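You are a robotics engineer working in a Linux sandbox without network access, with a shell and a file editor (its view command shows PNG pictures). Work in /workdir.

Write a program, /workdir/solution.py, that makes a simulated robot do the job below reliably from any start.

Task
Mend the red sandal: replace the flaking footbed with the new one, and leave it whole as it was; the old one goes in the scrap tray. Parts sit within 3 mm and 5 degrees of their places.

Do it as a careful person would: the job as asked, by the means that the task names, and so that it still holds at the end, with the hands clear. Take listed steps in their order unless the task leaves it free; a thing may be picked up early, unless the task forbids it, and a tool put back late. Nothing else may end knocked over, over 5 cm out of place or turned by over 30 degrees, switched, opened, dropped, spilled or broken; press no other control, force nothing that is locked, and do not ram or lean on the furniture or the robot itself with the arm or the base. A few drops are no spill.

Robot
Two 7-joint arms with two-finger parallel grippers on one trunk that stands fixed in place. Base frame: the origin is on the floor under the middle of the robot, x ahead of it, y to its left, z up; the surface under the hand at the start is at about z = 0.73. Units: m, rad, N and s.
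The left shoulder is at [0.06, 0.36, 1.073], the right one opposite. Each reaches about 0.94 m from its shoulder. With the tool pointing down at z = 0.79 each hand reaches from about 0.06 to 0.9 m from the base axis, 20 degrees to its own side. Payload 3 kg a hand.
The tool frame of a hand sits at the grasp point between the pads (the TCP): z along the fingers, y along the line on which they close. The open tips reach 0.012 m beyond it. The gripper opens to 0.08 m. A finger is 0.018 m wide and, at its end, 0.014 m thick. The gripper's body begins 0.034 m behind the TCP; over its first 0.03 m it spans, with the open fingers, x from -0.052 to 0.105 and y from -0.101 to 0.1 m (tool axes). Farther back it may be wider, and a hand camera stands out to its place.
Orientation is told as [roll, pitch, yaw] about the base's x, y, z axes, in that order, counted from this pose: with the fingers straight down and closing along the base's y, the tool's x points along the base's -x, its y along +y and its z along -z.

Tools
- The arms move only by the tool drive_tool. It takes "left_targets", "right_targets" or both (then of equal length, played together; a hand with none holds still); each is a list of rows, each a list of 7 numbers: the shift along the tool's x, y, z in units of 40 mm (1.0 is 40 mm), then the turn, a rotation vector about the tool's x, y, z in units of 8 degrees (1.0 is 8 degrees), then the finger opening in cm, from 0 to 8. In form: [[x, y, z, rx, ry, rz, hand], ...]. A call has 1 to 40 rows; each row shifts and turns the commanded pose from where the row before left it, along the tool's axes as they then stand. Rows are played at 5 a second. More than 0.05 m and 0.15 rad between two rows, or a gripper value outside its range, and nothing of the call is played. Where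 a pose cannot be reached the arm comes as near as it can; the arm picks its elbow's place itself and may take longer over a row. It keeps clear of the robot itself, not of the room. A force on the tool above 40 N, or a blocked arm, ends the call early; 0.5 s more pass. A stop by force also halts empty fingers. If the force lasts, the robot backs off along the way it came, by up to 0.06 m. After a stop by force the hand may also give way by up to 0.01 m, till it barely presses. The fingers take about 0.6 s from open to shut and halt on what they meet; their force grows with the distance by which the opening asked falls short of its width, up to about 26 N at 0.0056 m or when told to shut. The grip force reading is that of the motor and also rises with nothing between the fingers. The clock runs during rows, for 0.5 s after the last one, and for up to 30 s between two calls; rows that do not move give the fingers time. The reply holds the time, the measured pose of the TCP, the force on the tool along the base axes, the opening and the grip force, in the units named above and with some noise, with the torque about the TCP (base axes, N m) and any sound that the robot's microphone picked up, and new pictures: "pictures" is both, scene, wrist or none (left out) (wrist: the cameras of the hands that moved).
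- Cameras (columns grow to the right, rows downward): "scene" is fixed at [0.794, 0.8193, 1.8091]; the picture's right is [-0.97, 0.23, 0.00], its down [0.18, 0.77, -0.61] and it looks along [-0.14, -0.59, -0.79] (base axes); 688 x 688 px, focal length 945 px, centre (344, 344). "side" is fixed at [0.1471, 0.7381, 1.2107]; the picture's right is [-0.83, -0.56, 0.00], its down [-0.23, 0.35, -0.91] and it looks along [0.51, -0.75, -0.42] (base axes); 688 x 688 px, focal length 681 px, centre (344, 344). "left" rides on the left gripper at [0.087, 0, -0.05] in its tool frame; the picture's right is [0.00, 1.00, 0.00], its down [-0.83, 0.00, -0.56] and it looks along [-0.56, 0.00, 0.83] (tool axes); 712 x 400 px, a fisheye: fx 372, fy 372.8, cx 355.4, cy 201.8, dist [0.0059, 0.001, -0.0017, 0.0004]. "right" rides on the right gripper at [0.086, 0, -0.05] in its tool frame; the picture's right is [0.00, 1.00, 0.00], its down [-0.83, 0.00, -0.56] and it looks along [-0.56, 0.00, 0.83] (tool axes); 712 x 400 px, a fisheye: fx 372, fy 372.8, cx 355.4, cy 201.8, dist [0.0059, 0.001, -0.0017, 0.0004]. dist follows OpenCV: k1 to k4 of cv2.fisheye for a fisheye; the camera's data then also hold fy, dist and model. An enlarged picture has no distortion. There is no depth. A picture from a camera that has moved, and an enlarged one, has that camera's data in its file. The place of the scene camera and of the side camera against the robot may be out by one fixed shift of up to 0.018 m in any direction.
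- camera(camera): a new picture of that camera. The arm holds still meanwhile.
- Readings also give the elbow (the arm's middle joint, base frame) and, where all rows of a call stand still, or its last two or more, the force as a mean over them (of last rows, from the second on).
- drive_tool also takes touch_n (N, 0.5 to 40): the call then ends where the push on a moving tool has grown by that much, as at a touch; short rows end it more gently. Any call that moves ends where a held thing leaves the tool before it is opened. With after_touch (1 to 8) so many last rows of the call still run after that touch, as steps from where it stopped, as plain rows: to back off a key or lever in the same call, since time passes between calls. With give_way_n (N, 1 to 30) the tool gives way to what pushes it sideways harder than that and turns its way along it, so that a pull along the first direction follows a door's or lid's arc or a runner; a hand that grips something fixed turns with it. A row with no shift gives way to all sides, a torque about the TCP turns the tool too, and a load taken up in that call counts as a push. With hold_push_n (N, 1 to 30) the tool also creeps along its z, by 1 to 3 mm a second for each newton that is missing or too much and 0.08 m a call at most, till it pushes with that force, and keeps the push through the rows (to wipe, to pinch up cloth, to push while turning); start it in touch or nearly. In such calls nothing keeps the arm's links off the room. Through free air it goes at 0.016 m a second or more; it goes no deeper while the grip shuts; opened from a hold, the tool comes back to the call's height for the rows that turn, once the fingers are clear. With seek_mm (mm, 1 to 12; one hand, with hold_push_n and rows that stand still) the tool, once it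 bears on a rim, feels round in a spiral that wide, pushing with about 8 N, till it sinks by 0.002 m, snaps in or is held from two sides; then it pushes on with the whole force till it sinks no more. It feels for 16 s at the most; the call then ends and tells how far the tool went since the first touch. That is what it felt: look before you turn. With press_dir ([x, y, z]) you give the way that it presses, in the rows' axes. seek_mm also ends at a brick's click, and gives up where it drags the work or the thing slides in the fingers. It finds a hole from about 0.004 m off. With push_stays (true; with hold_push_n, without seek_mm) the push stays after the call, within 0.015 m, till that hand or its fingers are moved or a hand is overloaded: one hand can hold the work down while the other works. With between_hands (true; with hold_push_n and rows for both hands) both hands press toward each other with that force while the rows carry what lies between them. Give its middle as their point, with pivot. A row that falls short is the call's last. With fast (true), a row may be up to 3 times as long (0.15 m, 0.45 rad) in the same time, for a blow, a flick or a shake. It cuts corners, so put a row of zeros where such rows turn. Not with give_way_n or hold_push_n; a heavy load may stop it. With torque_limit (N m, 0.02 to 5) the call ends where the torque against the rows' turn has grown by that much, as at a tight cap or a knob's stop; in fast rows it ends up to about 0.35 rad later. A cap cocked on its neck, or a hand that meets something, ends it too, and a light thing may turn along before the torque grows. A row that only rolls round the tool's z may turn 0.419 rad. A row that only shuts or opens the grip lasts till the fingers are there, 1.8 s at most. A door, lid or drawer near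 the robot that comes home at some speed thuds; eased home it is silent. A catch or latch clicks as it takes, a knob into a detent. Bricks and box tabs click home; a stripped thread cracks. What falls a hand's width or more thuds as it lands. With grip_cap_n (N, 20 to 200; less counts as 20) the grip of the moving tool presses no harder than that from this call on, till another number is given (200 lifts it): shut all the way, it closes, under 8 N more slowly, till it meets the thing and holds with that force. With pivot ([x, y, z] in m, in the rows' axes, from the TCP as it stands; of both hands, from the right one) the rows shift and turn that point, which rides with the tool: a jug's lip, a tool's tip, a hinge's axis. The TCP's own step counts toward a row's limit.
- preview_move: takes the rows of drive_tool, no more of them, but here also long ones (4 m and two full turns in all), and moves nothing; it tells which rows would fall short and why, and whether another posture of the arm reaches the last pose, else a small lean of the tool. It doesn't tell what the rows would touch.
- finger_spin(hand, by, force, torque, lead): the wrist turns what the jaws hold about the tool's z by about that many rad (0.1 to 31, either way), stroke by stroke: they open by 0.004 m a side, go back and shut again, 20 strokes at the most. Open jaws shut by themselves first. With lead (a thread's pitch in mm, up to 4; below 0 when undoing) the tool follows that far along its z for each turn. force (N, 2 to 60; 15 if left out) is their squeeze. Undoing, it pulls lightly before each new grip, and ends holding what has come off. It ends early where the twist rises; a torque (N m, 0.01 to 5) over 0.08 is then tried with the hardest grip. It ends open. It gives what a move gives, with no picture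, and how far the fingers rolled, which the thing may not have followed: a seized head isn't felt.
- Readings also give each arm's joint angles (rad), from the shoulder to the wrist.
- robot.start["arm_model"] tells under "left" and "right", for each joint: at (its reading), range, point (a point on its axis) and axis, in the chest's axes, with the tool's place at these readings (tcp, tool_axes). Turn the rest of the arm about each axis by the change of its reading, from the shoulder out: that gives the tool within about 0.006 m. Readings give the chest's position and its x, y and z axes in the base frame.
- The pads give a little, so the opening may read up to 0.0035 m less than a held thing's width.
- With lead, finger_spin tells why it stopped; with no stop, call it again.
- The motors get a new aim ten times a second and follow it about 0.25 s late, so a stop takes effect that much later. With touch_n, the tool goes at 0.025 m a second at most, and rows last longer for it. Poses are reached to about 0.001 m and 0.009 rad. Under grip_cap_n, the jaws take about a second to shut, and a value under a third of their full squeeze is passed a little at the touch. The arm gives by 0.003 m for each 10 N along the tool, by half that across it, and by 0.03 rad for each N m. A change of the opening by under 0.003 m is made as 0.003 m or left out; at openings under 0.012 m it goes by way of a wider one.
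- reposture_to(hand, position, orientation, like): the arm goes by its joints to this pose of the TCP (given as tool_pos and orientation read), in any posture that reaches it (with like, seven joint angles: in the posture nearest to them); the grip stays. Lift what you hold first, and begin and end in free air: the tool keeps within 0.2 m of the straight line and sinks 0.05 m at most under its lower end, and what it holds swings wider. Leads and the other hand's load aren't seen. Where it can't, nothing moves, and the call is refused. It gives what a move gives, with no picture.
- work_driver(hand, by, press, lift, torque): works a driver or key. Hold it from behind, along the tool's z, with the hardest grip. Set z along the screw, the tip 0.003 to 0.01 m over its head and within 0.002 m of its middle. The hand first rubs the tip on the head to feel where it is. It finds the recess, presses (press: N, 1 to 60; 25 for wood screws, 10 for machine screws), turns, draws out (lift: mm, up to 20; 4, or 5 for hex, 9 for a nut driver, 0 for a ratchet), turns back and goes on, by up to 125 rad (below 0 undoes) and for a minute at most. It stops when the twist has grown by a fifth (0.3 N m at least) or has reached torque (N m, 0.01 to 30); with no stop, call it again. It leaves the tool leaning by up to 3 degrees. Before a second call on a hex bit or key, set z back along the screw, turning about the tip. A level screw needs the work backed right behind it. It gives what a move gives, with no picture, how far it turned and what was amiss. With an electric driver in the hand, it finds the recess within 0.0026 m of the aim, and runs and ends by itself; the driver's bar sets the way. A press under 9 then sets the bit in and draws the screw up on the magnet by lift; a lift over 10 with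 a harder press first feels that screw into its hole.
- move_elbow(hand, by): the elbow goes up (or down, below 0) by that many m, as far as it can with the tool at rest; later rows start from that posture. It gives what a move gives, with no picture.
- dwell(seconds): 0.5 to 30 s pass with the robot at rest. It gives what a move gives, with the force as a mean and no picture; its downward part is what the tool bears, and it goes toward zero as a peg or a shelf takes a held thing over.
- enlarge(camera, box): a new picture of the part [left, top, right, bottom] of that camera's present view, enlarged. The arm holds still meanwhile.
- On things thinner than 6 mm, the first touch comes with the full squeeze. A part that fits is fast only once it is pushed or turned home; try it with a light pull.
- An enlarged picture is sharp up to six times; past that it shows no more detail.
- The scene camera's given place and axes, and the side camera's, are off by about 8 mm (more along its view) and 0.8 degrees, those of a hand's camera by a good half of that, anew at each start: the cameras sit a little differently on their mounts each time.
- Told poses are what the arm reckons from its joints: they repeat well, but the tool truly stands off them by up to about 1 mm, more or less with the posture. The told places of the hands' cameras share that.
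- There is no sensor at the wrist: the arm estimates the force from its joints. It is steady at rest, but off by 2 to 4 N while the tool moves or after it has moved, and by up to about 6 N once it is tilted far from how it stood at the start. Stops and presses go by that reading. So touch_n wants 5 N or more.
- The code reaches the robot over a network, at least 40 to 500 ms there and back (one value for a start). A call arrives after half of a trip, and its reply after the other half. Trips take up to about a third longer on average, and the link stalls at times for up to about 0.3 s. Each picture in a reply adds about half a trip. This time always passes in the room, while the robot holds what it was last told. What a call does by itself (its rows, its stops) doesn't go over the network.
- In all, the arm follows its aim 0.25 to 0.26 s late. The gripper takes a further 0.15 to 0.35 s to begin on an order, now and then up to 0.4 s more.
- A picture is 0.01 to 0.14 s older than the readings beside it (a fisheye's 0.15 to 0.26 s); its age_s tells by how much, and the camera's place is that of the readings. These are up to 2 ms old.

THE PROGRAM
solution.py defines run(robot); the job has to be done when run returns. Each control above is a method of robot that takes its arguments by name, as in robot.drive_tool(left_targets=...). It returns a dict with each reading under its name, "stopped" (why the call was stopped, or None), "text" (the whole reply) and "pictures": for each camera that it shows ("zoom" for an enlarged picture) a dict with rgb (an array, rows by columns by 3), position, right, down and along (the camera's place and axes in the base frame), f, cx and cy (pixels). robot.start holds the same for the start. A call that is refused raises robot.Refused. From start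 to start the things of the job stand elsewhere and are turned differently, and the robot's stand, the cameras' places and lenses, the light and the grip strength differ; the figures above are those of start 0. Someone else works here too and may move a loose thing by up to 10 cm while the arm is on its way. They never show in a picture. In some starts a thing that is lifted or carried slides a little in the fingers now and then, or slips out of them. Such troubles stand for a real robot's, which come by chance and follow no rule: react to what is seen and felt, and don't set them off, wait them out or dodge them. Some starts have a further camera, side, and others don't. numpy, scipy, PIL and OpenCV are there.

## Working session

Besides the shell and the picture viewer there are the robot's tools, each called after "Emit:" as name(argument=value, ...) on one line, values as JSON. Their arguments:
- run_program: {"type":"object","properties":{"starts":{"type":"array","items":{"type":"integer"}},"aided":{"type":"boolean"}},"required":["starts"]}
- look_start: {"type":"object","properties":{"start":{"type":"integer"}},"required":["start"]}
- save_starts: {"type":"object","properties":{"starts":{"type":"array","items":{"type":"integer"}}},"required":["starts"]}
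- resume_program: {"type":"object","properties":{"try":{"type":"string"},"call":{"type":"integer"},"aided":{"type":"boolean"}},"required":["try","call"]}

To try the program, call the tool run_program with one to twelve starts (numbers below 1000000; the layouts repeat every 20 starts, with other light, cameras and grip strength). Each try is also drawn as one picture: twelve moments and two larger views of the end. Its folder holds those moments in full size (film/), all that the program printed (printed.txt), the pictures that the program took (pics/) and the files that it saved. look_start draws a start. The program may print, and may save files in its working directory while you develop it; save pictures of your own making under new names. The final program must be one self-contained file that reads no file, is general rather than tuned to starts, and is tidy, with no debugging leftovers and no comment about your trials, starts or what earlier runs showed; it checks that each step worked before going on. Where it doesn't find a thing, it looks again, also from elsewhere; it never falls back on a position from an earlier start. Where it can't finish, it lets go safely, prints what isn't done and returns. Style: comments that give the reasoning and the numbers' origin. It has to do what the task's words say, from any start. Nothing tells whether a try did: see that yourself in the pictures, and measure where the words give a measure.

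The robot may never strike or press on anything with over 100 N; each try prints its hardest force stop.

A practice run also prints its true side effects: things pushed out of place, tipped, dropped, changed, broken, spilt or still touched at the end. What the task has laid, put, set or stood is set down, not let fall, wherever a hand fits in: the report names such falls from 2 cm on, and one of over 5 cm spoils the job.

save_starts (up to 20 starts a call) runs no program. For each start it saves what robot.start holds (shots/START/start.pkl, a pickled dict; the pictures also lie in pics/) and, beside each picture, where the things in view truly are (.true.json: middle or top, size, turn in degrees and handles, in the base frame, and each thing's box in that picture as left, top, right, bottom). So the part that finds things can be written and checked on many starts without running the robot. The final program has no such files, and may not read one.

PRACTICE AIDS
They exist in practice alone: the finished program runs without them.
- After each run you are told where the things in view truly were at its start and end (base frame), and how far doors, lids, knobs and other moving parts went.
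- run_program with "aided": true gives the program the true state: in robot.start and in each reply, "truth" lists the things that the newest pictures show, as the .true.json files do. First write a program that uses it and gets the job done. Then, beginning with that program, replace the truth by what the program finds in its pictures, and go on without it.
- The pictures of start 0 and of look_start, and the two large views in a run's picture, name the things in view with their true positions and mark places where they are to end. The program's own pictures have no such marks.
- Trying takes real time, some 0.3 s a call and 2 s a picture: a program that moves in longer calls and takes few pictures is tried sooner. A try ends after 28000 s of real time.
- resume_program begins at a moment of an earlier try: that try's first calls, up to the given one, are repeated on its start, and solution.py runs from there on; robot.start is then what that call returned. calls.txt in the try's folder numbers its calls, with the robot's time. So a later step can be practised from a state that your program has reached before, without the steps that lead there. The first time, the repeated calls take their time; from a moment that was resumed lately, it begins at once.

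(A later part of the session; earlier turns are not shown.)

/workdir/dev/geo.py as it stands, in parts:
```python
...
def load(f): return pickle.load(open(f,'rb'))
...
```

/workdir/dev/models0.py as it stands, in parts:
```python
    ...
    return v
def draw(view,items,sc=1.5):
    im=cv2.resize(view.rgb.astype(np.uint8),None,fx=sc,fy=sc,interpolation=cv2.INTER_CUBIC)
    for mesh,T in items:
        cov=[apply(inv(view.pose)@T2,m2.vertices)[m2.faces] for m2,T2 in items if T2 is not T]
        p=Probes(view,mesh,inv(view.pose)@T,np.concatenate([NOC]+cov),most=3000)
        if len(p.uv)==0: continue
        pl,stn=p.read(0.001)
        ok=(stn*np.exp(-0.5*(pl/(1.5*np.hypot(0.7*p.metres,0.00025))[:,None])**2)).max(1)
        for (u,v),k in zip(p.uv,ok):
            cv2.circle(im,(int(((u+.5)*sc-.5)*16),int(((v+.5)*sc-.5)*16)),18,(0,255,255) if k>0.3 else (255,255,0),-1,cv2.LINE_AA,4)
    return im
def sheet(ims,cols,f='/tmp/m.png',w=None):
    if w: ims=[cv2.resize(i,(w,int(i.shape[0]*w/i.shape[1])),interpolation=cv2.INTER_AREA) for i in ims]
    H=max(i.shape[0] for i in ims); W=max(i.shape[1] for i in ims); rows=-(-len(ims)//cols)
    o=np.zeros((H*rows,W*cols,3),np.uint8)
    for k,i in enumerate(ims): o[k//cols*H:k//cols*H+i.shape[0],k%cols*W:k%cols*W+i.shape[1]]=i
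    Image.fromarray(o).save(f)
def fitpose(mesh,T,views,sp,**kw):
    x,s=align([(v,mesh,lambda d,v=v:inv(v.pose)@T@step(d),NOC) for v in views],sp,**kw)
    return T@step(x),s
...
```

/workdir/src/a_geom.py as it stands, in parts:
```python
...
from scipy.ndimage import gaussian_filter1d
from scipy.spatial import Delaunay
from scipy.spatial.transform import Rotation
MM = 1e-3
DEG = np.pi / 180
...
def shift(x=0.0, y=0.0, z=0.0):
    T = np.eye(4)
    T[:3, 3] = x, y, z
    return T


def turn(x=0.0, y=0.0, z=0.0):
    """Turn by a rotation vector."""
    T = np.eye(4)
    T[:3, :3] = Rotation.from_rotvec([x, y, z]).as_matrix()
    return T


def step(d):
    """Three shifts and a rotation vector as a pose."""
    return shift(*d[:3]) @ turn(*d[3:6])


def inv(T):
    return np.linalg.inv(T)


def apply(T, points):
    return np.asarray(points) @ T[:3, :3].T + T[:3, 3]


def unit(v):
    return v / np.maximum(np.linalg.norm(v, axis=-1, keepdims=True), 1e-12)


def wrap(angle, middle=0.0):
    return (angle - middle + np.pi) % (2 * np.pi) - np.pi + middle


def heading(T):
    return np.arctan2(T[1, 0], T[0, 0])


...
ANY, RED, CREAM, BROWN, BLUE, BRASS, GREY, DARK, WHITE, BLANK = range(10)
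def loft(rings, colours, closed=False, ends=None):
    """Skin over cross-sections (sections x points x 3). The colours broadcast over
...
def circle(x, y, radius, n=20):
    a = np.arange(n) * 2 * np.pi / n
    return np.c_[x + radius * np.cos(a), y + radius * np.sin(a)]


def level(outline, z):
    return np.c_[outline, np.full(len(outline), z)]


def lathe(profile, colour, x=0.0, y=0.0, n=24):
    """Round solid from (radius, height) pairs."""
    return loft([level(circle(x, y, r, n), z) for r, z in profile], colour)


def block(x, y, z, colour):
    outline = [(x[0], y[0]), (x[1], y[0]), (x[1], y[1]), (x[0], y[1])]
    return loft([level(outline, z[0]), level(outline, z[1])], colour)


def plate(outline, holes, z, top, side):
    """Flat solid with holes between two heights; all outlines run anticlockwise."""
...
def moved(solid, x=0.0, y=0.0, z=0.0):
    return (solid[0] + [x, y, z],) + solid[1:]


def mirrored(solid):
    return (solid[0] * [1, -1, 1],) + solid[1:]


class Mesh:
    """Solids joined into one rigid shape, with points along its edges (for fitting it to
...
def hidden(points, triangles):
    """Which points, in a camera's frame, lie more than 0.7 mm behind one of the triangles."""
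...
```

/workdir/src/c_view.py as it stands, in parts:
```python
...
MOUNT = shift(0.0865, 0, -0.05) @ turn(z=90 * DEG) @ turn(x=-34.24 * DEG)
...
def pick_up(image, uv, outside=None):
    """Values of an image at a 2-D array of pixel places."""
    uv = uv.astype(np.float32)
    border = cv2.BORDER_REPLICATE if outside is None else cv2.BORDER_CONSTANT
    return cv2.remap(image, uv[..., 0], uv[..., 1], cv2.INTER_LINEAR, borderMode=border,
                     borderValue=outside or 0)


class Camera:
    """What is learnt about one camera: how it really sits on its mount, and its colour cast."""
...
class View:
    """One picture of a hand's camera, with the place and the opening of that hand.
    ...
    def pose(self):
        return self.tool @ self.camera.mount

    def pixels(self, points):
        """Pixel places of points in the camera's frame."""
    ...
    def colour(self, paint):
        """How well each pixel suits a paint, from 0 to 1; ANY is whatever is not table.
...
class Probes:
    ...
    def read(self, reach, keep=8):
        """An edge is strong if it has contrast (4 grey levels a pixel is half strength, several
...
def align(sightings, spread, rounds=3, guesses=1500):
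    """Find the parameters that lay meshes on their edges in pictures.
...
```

View /tmp/m.png

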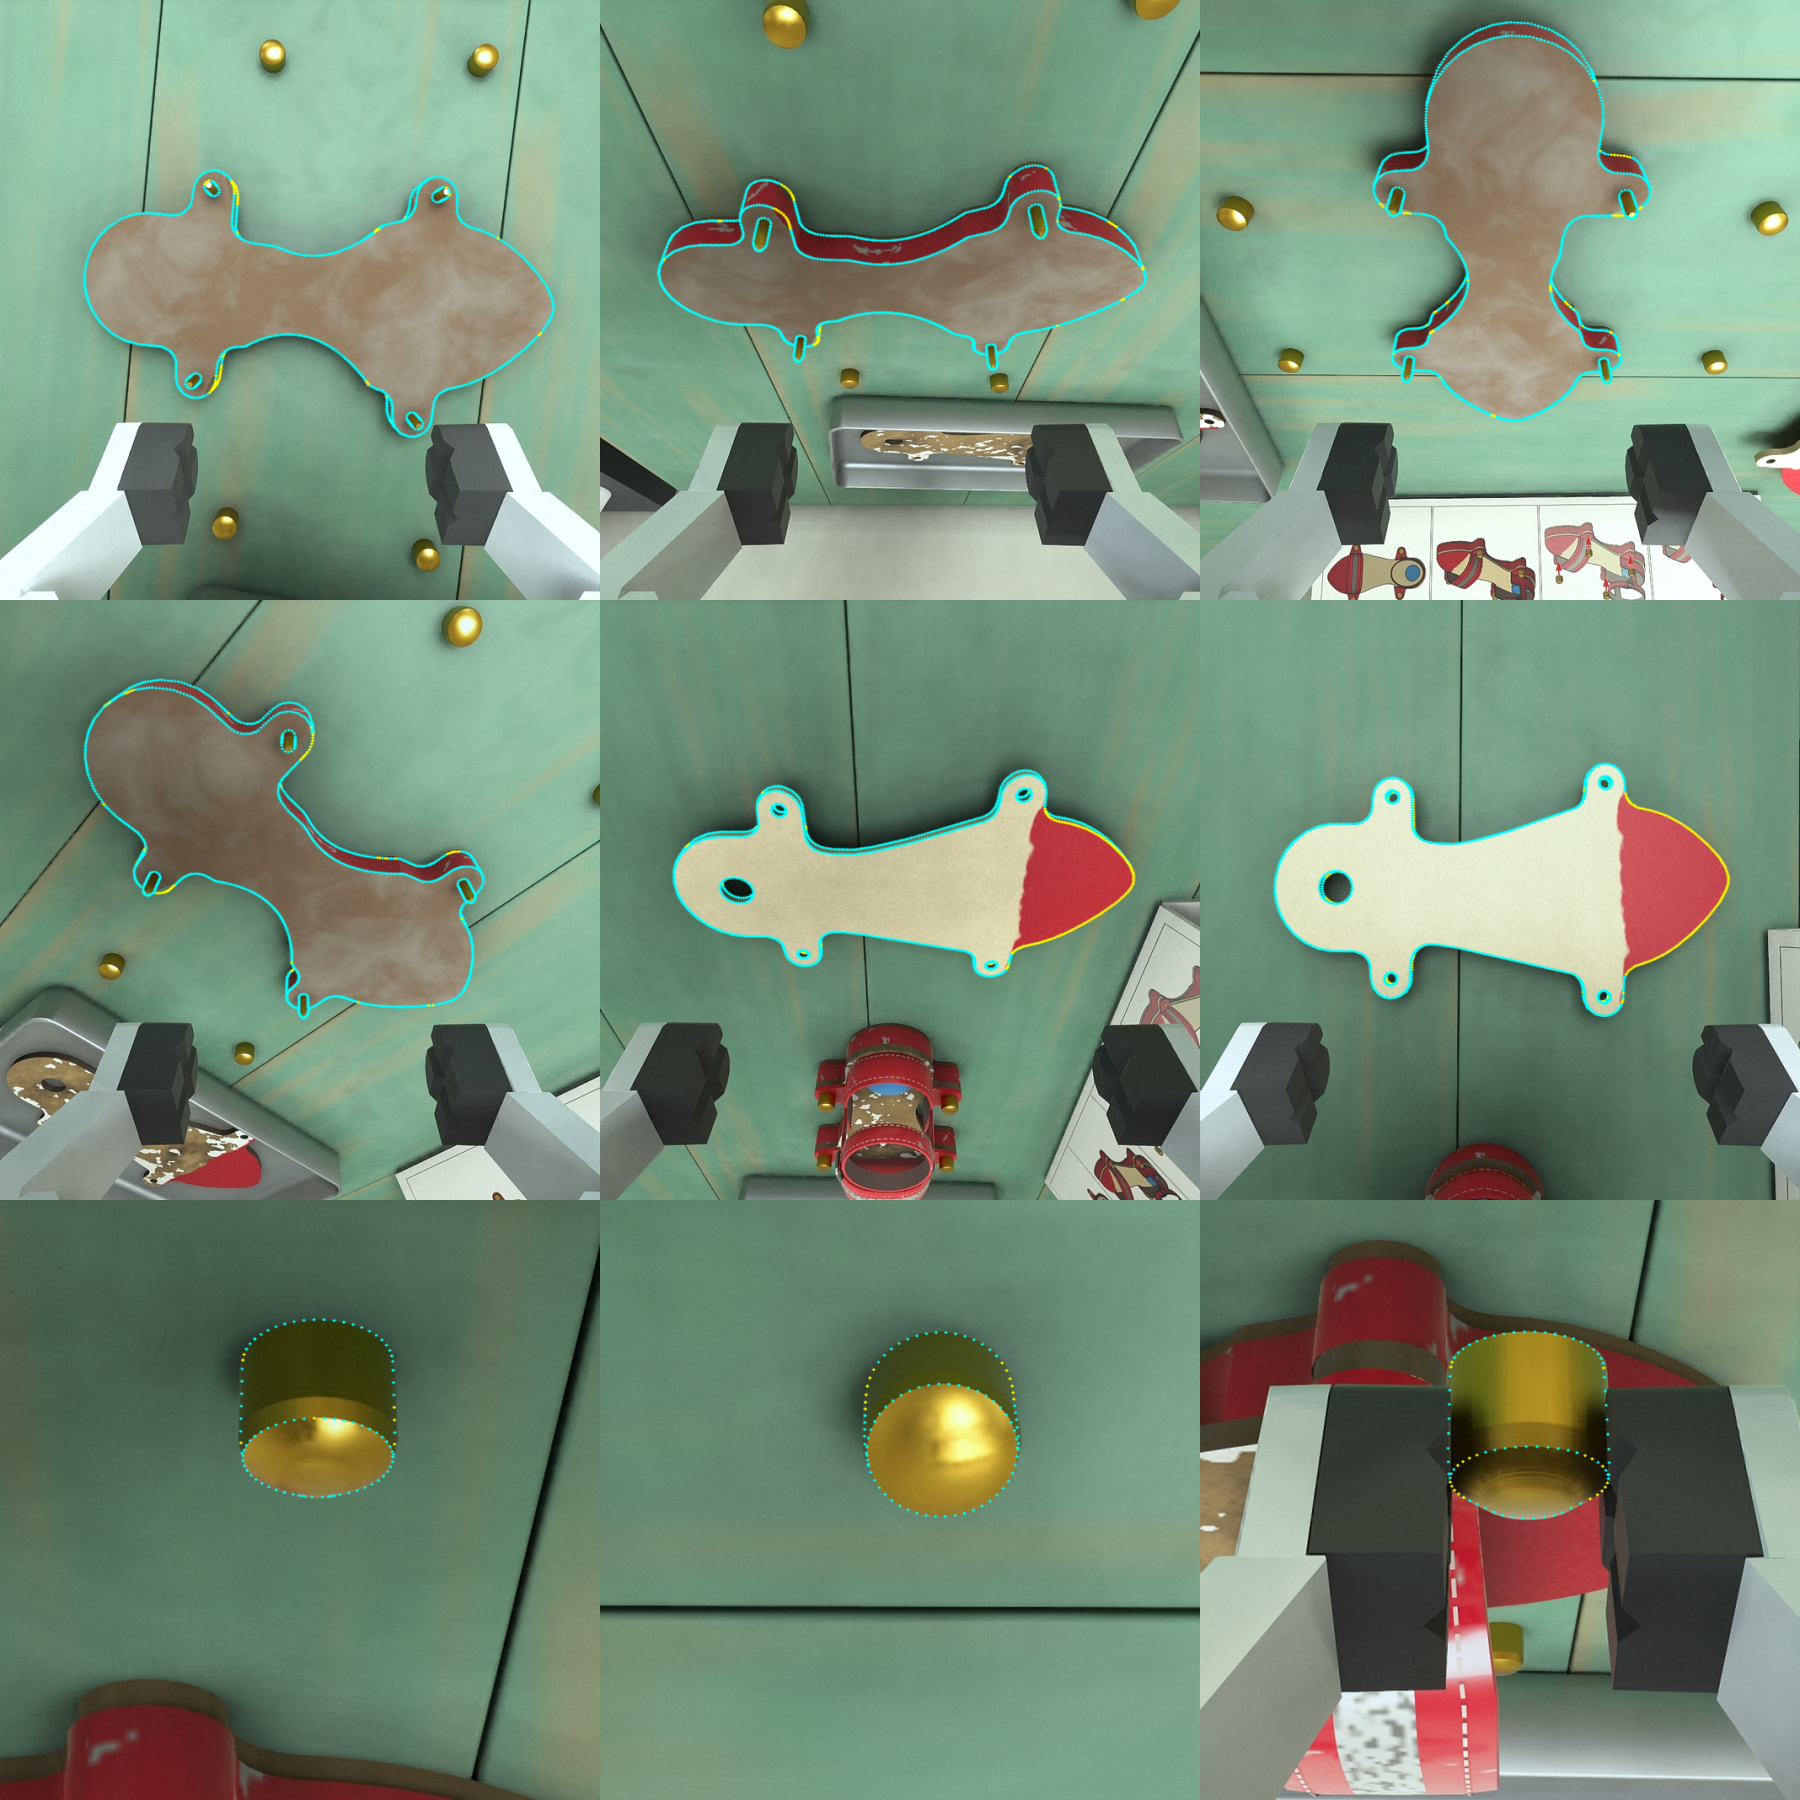

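```bash
cd /workdir; python3 - <<'EOF'
exec(open('dev/models0.py').read())
import textwrap
P2=gaussian_filter1d(P,1.5,axis=0,mode='wrap')
A=cv2.approxPolyDP(P2.astype(np.float32),0.36,True)[:,0].astype(float)
# centre the chords on the curve
from scipy.spatial import cKDTree
for it in range(20):
    nx=np.roll(A,-1,0); T=unit(nx-A); N=np.c_[T[:,1],-T[:,0]]; e=np.zeros(len(A))
    tree=cKDTree(P2)
    for f in (0.1,0.3,0.5,0.7,0.9):
        Q=A+(nx-A)*f; e+=((P2[tree.query(Q)[1]]-Q)*N).sum(1)/5
    A=A+0.4*(e[:,None]*N+np.roll(e[:,None]*N,1,0))
print(len(A))
txt=', '.join('%g,%g'%(round(x,1),round(y,1)) for x,y in A)
open('/tmp/outline.txt','w').write('\n'.join('    '+l.replace(', ',' ') .rstrip(',') for l in textwrap.wrap(txt,98)))
print(open('/tmp/outline.txt').read())
EOF
cat > src/b_parts.py <<EOF
# ---------------------------------------------------------------------------------------------
# The things of the job. All sizes are in mm and were measured in the hand cameras' pictures.
# Each thing's origin is the middle of its underside; x points to the toe.
# ---------------------------------------------------------------------------------------------

POSTS = [(-60, 49), (55, 58), (-60, -49), (55, -58)]
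SOLE_TOP, FOOTBED_TOP, TAB_TOP = 19, 24, 27
OUTLINE = np.array([pair.split(',') for pair in """
$(cat /tmp/outline.txt)
    """.split()], float)
EOF
cat >> src/b_parts.py <<'EOF'


def subdivided(outline, longest):
    return np.vstack([np.linspace(a, b, int(np.linalg.norm(b - a) // longest) + 1, endpoint=False)
                      for a, b in zip(outline, np.roll(outline, -1, axis=0))])


def post_solid(x=0.0, y=0.0):
    return lathe([(2.8, 0), (2.8, 12), (1.5, 15)], BRASS, x, y, n=12)


def sole_solids():
    """The footbed's outline with a scalloped waist, on a thin dark outsole, with four posts."""
    x, y = subdivided(OUTLINE, 6).T
    waist = np.where((x > -45) & (x < 40), 20.8 + (x + 10) ** 2 / 75, np.inf)
    outline = np.c_[x, np.clip(y, -waist, waist)]
    return ([plate(outline, [], (4, SOLE_TOP), BROWN, RED), block((-105, 90), (-19, 19), (0, 4), BLANK)]
            + [moved(post_solid(*post), z=SOLE_TOP) for post in POSTS])


def footbed_solids(paint):
    holes = [circle(x, y, 3.5, 12) for x, y in POSTS] + [circle(-90, 0, 8.9)]
    vertices, faces, paints = plate(subdivided(OUTLINE, 9), holes, (0.2, 4.9), paint, ANY)
    toe = (vertices[faces, 0].mean(1) > 66) & (paints == paint)
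    return [(vertices, faces, np.where(toe, RED, paints))]


def tab_solids(x, y, root, back, front):
    """A strap's two flat tabs, each with a hole for a post at (x, +-y)."""
    a = np.linspace(0.15, np.pi - 0.15, 11)
    end = np.c_[x + 10.5 * np.cos(a), y + 10.5 * np.sin(a)]
    outline = subdivided(np.vstack([[(back, root), (front, root)], end]), 8)
    tab = plate(outline, [circle(x, y, 3.55, 12)], (0, 3), RED, RED)
    return [tab, mirrored(tab)]


def toe_strap_solids():
    """An arch that widens towards its top, with a pale stripe down the middle."""
    u = np.linspace(0, np.pi, 29)
    u -= 0.175 * np.sin(4 * u)
    y, z = 45 * np.sign(np.cos(u)) * abs(np.cos(u)) ** 0.66, 40.7 * abs(np.sin(u)) ** 0.85
    along = unit(np.gradient(np.c_[y, z], axis=0))
    inner = np.c_[y - 2.2 * along[:, 1], np.maximum(z + 2.2 * along[:, 0], 0)]
    half = 14.6 + 4.4 * z / 40.7
    rings = [np.c_[k * half, y, z] for k in (-1, -0.34, 0.34, 1)] + [np.c_[k * half, inner] for k in (1, -1)]
    return [loft(np.stack(rings, 1), [RED, WHITE, RED, RED, DARK, RED])] + tab_solids(0, 58, 44, -14.8, 14.8)


def band_solid(path, z, closed=False):
    """Upright leather, 1.9 mm thick and lined inside, along an anticlockwise path."""
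    along = unit(np.roll(path, -1, axis=0) - np.roll(path, 1, axis=0) if closed else np.gradient(path, axis=0))
    inner = path - 1.9 * along[:, ::-1] * [1, -1]
    rings = [level(path, z[0]), level(path, z[1]), level(inner, z[1]), level(inner, z[0])]
    return loft(np.stack(rings, 1), [RED, RED, DARK, RED], closed)


def ankle_strap_solids():
    """A heel cup, two uprights and an oval ring with a buckle."""
    ring = band_solid(circle(0, 0, 1, 36) * [41.2, 31.2] + [1, 0], (52, 64), closed=True)
    heel = circle(0, 0, 1, 36)[9:28] * [37.6, 33.1] + [-3.9, 0]
    cup = band_solid(np.vstack([[(32, 30.9), (2, 33)], heel, [(2, -33), (32, -30.9)]]), (0, 23.7))
    upright = loft([level([(x, y), (x + 14, y), (x + 14, y - 1.9), (x, y - 1.9)], z)
                    for x, y, z in [(-3.4, 32.9, 23.7), (-5.4, 32, 52)]], [RED, RED, DARK, RED], ends=(BLANK, BLANK))
    buckle = block((7, 26), (-36, -30), (49, 65), BLANK)
    return [ring, cup, upright, mirrored(upright), buckle] + tab_solids(18, 49, 31, 2.6, 33.1)


def tray_solids():
    """A shallow pan with sloping walls and rounded corners."""
    def rim(inset, z):
        corner = circle(136, 78.5, 14 - inset, 16)[:5]
        return level(np.vstack([corner, corner[::-1] * [-1, 1], -corner, corner[::-1] * [1, -1]]), z)
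    return [loft([rim(3, 0), rim(0, 30), rim(3, 30), rim(6, 4)], GREY)]


def finger_solids():
    """One finger in the tool frame, its pad's face at y = 0: a dark pad on a white shank."""
    corner = circle(4, 6.6, 4.8, 16)[:5]
    half = np.vstack([[(8.8, -6.2)], corner])
    profile = np.vstack([half, half[::-1] * [-1, 1]])
    n = len(profile)
    tip = loft([np.insert(profile, 1, y, axis=1) for y in (0, 9.3, 14.1)],
               [[DARK] * n, [WHITE] * (n - 1) + [BLANK]], ends=(DARK, WHITE))
    shank = loft([level([(-9, a), (9, a), (9, b), (-9, b)], z) for a, b, z in [(8.3, 16, -6.3), (20, 36, -34)]], BLANK)
    return [tip, shank]


CAP_PROFILE = [(0.3, 8), (2.9, 8), (2.9, 0), (6.8, 0), (6.8, 8), (6.6, 10.1), (3.6, 11.7), (0.5, 12.1)]
PAD_PROFILE = [(8, 0), (8, 5), (18, 5), (18, 13.1), (10, 14.5), (1, 15)]

FINGER = Mesh(finger_solids(), 1.0)
POST = Mesh([post_solid()], 0.7)
EOF
cat >> src/c_view.py <<'EOF'


def fingers(gap):
    """The two fingers' poses in the tool frame."""
    return [shift(y=gap / 2), shift(y=-gap / 2) @ turn(z=np.pi)]


def triangles_in(view, shapes):
    """The triangles of the hand's own fingers and of (mesh, pose) pairs, in the camera's frame."""
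    shapes = list(shapes) + [(FINGER, view.tool @ T) for T in fingers(view.gap)]
    return np.concatenate([apply(inv(view.pose) @ T, mesh.vertices)[mesh.faces] for mesh, T in shapes])


def fit(mesh, pose, views, spread, frame=None, others=(), **options):
    """Correct a pose by the pictures. The spread (three shifts, three turns) counts in the given
    frame, by default in the base's axes about the mesh's origin. Returns the pose and its support."""
    frame = shift(*pose[:3, 3]) if frame is None else frame
    local = inv(frame) @ pose

    def sighting(view):
        into = inv(view.pose) @ frame
        return view, mesh, lambda d: into @ step(d) @ local, triangles_in(view, others)

    d, support = align([sighting(view) for view in views], spread, **options)
    return frame @ step(d) @ local, support


def calibrate(views, mesh=None, pose=None):
    """Find how the cameras sit on their mounts (up to 8 mm and a degree off). The fingers pin
    down the camera's place; a mesh seen from several sides adds its axes, and gets its own pose."""
    cameras = list({id(view.camera): view.camera for view in views}.values())
    rough = [4 * MM] * 3 + [0.5 * DEG] * 3
    fine = [1 * MM] * 3 + [0.5 * DEG] * 3
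    spread = (rough if mesh is None else fine) * len(cameras) + [1.5 * MM] * 3 + [0.1 * DEG] * 2 + [1 * DEG]
    sightings = []
    for view in views:
        k = 6 * cameras.index(view.camera)

        def eye(d, k=k, mount=view.camera.mount):
            # Turning about the tool's point leaves the fingers where they are in the picture.
            return inv(step(d[k:k + 6]) @ mount)

        for T in fingers(view.gap):
            sightings.append((view, FINGER, lambda d, eye=eye, T=T: eye(d) @ T, np.zeros((0, 3, 3))))
        if mesh is not None:
            sightings.append((view, mesh, lambda d, eye=eye, T=inv(view.tool) @ pose: eye(d) @ T @ step(d[-6:]),
                              triangles_in(view, [])))
    d, support = align(sightings, spread, rounds=4)
    for k, camera in enumerate(cameras):
        camera.mount = step(d[6 * k:6 * k + 6]) @ camera.mount
    return (None if mesh is None else pose @ step(d[-6:])), support


def candidates(mesh, views, rest, yaws, places, most):
    """The poses, out of all yaws of a resting pose at all places, whose colours suit the pictures
    best: the skin that faces up shows its paint, no skin shows table, and beside it is table."""
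    skin = apply(rest, mesh.skin)
    sky = shift(z=-5)
    paints = mesh.paint[mesh.skin_faces]
    bare = ~hidden(apply(sky, skin), apply(sky @ rest, mesh.vertices)[mesh.faces]) & (paints != BLANK)
    top, paints = skin[bare][:70], paints[bare][:70]
    gap = np.clip(mesh.radius / 8, 3 * MM, 12 * MM)
    beside = (skin[:300, None, :2] + circle(0, 0, 1.3 * gap, 6)).reshape(-1, 2)
    beside = level(beside[cKDTree(skin[:, :2]).query(beside)[0] > gap][:400:8], skin[:, 2].min())
    points = np.vstack([top, skin[:40], beside])
    paints = np.r_[paints, np.full(40 + len(beside), ANY)]
    weights = np.r_[np.full(len(top), 0.6 / len(top)), np.full(40, 0.4 / 40), np.full(len(beside), -0.4 / len(beside))]
    scores = np.zeros((len(yaws), len(places)))
    for view in views:
        into = inv(view.pose)
        maps = {paint: cv2.GaussianBlur(view.colour(paint), (0, 0), 1.5) for paint in np.unique(paints)}
        origins = apply(into, places).astype(np.float32)
        for i, yaw in enumerate(yaws):
            offsets = (points @ (into @ turn(z=yaw))[:3, :3].T).astype(np.float32)
            uv = view.pixels(offsets[:, None] + origins)
            for paint, image in maps.items():
                scores[i] += weights[paints == paint] @ pick_up(image, uv[paints == paint], outside=0.3) / len(views)
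    found = []
    for _ in range(most):
        i, j = np.unravel_index(scores.argmax(), scores.shape)
        found.append((scores[i, j], shift(*places[j]) @ turn(z=yaws[i]) @ rest))
        near = np.linalg.norm(places - places[j], axis=1) < 0.3 * mesh.radius + 5 * MM
        scores[np.ix_(abs(wrap(yaws - yaws[i])) < 25 * DEG, near)] = -1
    return found
EOF
sed -i 's/from scipy.spatial import Delaunay/from scipy.spatial import Delaunay, cKDTree/' src/a_geom.py
cat > dev/lib.py <<'EOF'
import sys,pickle,glob,json,time
from PIL import Image
for _f in sorted(glob.glob('/workdir/src/[a-c]_*.py')): exec(compile(open(_f).read(),_f,'exec'))
NOC=np.zeros((0,3,3))
_s=open('/workdir/dev/models0.py').read(); exec(_s[_s.index('def draw('):_s.index('def fitpose')])
def things(s):
    tr={}
    for f in glob.glob(f'/workdir/shots/{s}/pics/*.true.json'):
        for t in json.load(open(f))['things']:
            if 'centre' in t: tr[t['name']]=t
    return tr
def whole():
    return Mesh(sole_solids()+[moved(s,z=19) for s in footbed_solids(BROWN)]+[moved(lathe(PAD_PROFILE,BLUE,n=32),-90,0,19)]+[moved(s,55,0,24) for s in toe_strap_solids()]+[moved(s,-78,0,24) for s in ankle_strap_solids()]+[moved(lathe(CAP_PROFILE,BRASS,n=20),x,y,27) for x,y in POSTS],2.5)
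EOF
cat > dev/t_find.py <<'EOF'
exec(open('/workdir/dev/lib.py').read())
t=time.time(); W=whole(); NF=Mesh(footbed_solids(CREAM),2.5); TR=Mesh(tray_solids(),4); print(time.time()-t,len(W.faces),len(W.points))
ims=[]
for s in range(20):
    st=pickle.load(open(f'shots/{s}/start.pkl','rb')); tr=things(s); vs=[]; o='%2d'%s
    for a in ('left','right'):
        v=View(st['pictures'][a],Camera(),st[a+'_tool_pos'],st[a+'_finger_gap']); _,sup=calibrate([v]); vs.append(v)
        o+=' %s %.2f %s'%(a[0],sup,np.round((v.camera.mount-MOUNT)[:3,3]*1000,1))
    items=[]
    for name,m,z,dy,use in [('red sandal sole',W,0.73,0,vs),('new footbed',NF,0.746,0,vs[:1]),('scrap tray',TR,0.73,90,vs[1:])]:
        t=time.time()
        X,Y=np.meshgrid(np.arange(0.35,0.95,0.014),np.arange(-0.5,0.5,0.014)); places=level(np.c_[X.ravel(),Y.ravel()],z)
        c=candidates(m,use,np.eye(4),np.arange(36)*10*DEG,places,2); t1=time.time()-t
        T,sup=fit(m,c[0][1],use,[.007,.007,.002,.001,.001,4*DEG]); items.append((m,T))
        e=np.r_[(T[:2,3]-tr[name]['centre'][:2])*1000,(T[2,3]-z)*1000,((heading(T)/DEG-tr[name]['yaw']-dy+(90 if dy else 180))%(180 if dy else 360))-(90 if dy else 180)]
        o+=' | %.2f/%.2f %.2f %s'%(c[0][0],c[1][0],sup,np.round(e).astype(int))
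    print(o,'%.1f %.1f'%(t1,time.time()-t-t1))
    if s<6: ims+=[draw(v,items,1) for v in vs]
sheet(ims,3,w=640)
EOF
python3 dev/t_find.py
```

```text
103
    122.5,7.1 120.9,12.4 117.3,18.2 111.3,24.6 103.2,31.6 96,36.5 88.3,40.6 80.5,43.1
    72.5,44.4 68.8,46.6 67.1,49.2 65.7,51.7 65.2,59.8 63.9,63.4 61.7,65.6 59.4,67.4 54.4,68.5
    49.3,66.8 45.9,63.5 44.5,59.6 44.3,52.4 43.6,49.3 42,46.3 39.2,44.1 1.3,30.7 -16.7,25.7
    -26.2,23.8 -36.9,24.1 -42.4,25.3 -46.1,27.1 -48.1,30.1 -49.5,33.2 -49.4,49.5 -50.9,54.3
    -53.7,57.2 -57.1,59.1 -60.4,59.4 -64.2,58.7 -67.1,56.5 -69.5,53.6 -70.4,49.9 -70.8,41.4
    -72.4,38.5 -74.7,35.7 -79.5,34.1 -92.2,34.3 -99,33 -106.3,29.8 -112.9,24.3 -117.2,18.8
    -120.2,12.8 -122.3,4.9 -122.5,-2.4 -121.6,-8.5 -119.5,-14.5 -116.5,-19.9 -112.1,-25.2
    -106.1,-30 -98.8,-33.1 -91.6,-34.3 -79.5,-34.1 -75.2,-35.6 -73,-37.9 -71,-40.9 -70.4,-50
    -69.6,-53.6 -66.7,-56.9 -63.8,-58.8 -60.8,-59.4 -57.8,-59.2 -54.9,-58 -52.5,-56.3
    -50.9,-54 -49.6,-50.9 -49.5,-39.5 -48.2,-35.3 -46.1,-32.9 -43.3,-30.8 -40,-30.3
    -36.4,-30.1 -25,-31.9 38.2,-45.6 41.1,-47.4 43.3,-50.5 44.3,-53.5 44.6,-60.2 46.5,-64.5
    50.4,-67.4 55.3,-68.6 60.6,-66.9 62.7,-64.9 64.5,-62.6 65.5,-59 65.5,-48.7 67.8,-43.8
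    71.4,-41.3 80.5,-38.3 87.7,-34.8 94.8,-30.1 102.9,-23.1 110.6,-15.3 117.7,-6.3 121.4,0.8
0.05206871032714844 4820 9034
 0 l 0.77 [-3.4 -2.3 -6.8] r 0.74 [-3.3 -4.2  1.5] | 0.64/0.63 0.23 [208  58   3 171] | 0.91/0.75 0.80 [ 1 -2  0  0] | 0.80/0.79 0.58 [37 -3 -1  0] 0.6 0.1
 1 l 0.52 [ 1.5 -2.  -8.5] r 0.49 [-7.9 -2.1  6.6] | 0.58/0.56 0.13 [269  80  -1 178] | 0.93/0.75 0.66 [ 2 -1  1  0] | 0.85/0.81 0.62 [ 4 -1 -4  0] 0.6 0.1
 2 l 0.75 [0.1 0.9 1.1] r 0.66 [-4.3  4.5  1.3] | 0.58/0.57 0.20 [ 247   23    0 -143] | 0.76/0.68 0.63 [ 1 -5 -2  0] | 0.68/0.67 0.31 [341 375  -7  74] 0.6 0.0
 3 l 0.69 [-4.6  0.  -4.9] r 0.67 [ 2.8  0.2 -2.7] | 0.63/0.59 0.19 [210  93   0 172] | 0.74/0.62 0.61 [0 1 0 0] | 0.72/0.64 0.59 [ 1 -5 -6  0] 0.5 0.1
 4 l 0.71 [-3.   0.2  3.1] r 0.67 [-2.6  2.6 -0.6] | 0.64/0.63 0.17 [267 184  -4 135] | 0.79/0.69 0.69 [1 0 0 0] | 0.85/0.79 0.51 [ 9 -2  0  0] 0.7 0.1
 5 l 0.63 [ 4.5 -0.  -5.8] r 0.50 [-2.7  1.4 -6.9] | 0.64/0.55 0.47 [ 2  0 -2  0] | 0.71/0.55 0.55 [ 0  2 -3  0] | 0.79/0.74 0.44 [22 -6 -8  0] 0.6 0.1
 6 l 0.66 [-1.  -1.7  2.8] r 0.66 [-0.4 -3.8 -5.5] | 0.63/0.62 0.17 [316 136  -2 178] | 0.71/0.68 0.70 [ 1 -1  0  0] | 0.71/0.67 0.41 [ 82 -16  -1   0] 0.6 0.1
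 7 l 0.55 [ 1.8  2.6 -7.6] r 0.62 [-2.  -0.9  2.8] | 0.56/0.48 0.20 [ 10  -3   3 179] | 0.92/0.73 0.69 [ 2 -2  1  0] | 0.24/0.23 0.12 [-172  234    1   15] 0.6 0.1
 8 l 0.69 [-0.2 -4.2 -4.4] r 0.62 [-4.5  3.4 -2.7] | 0.63/0.61 0.42 [ 4  0 -2  1] | 0.90/0.73 0.68 [1 3 2 1] | 0.73/0.67 0.43 [  1 -11  -9   0] 0.5 0.1
 9 l 0.67 [-7.1 -0.3  6.1] r 0.64 [-4.8  1.6  2.3] | 0.63/0.61 0.17 [312  76  -2 140] | 0.81/0.66 0.77 [ 0 -1  0  0] | 0.77/0.75 0.56 [14 -2  0  0] 0.6 0.1
10 l 0.66 [ 3.6  1.1 -5.1] r 0.58 [1.5 5.7 0.8] | 0.64/0.62 0.17 [ 323  122   -3 -172] | 0.92/0.75 0.74 [1 0 1 0] | 0.86/0.80 0.68 [ 0 -3 -8  0] 0.6 0.1
11 l 0.75 [-9.1 -2.8  0.8] r 0.66 [-1.2 -4.9  0.9] | 0.62/0.61 0.18 [ 349  174    0 -146] | 0.67/0.67 0.14 [ 317 -499    1  -57] | 0.68/0.67 0.16 [358 564  -1  55] 0.6 0.1
12 l 0.72 [ 2.8 -0.3 -3.3] r 0.65 [-1.1 -0.1  1.5] | 0.64/0.62 0.16 [ 217   33   -1 -155] | 0.88/0.72 0.74 [0 0 1 0] | 0.76/0.74 0.53 [33 -8 -1  0] 0.6 0.1
13 l 0.51 [-8.2 -1.8  3.5] r 0.59 [-3.5 -0.   5. ] | 0.59/0.57 0.49 [ 1 -2 -2  0] | 0.88/0.72 0.75 [ 0 -1  0  0] | 0.77/0.76 0.51 [ 8 -6 -4 -1] 0.5 0.1
14 l 0.68 [ 0.1 -3.6  3.8] r 0.61 [-1.4 -1.4 -3.8] | 0.59/0.58 0.18 [ 209   74    2 -136] | 0.92/0.72 0.72 [ 2 -2  0  0] | 0.86/0.78 0.75 [ 0 -2 -2 -1] 0.5 0.0
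15 l 0.59 [-2.8 -3.1 -1.4] r 0.60 [ 0.7  6.1 -6.2] | 0.57/0.55 0.44 [ 0 -2  1  0] | 0.90/0.74 0.74 [ 1 -2 -2  0] | 0.76/0.69 0.61 [ 4 -6 -7  0] 0.6 0.1
16 l 0.68 [-4.  -1.7  4.8] r 0.51 [ 2.5 -0.3 -4.3] | 0.61/0.60 0.20 [  0   0   2 173] | 0.94/0.74 0.66 [1 0 1 0] | 0.80/0.78 0.51 [ 4 -1 -7  1] 0.5 0.0
17 l 0.70 [-4.7  0.1  1.8] r 0.73 [-4.8 -0.5 -0. ] | 0.63/0.61 0.18 [310  82   5 180] | 0.90/0.72 0.82 [-1 -1  0  0] | 0.76/0.70 0.61 [16  1  0  0] 0.6 0.1
18 l 0.68 [ 1.3 -3.  -1.4] r 0.70 [  5.4   0.9 -10. ] | 0.65/0.64 0.17 [297 124   0 148] | 0.84/0.68 0.69 [-1  0 -1  0] | 0.68/0.68 0.30 [356 605   1  64] 0.5 0.1
19 l 0.65 [-0.6  3.5  3.2] r 0.61 [-3.  -0.4 -2.8] | 0.60/0.57 0.14 [ 357   61    3 -173] | 0.88/0.73 0.72 [1 0 2 0] | 0.72/0.71 0.38 [242 280   2 -86] 0.6 0.1
```

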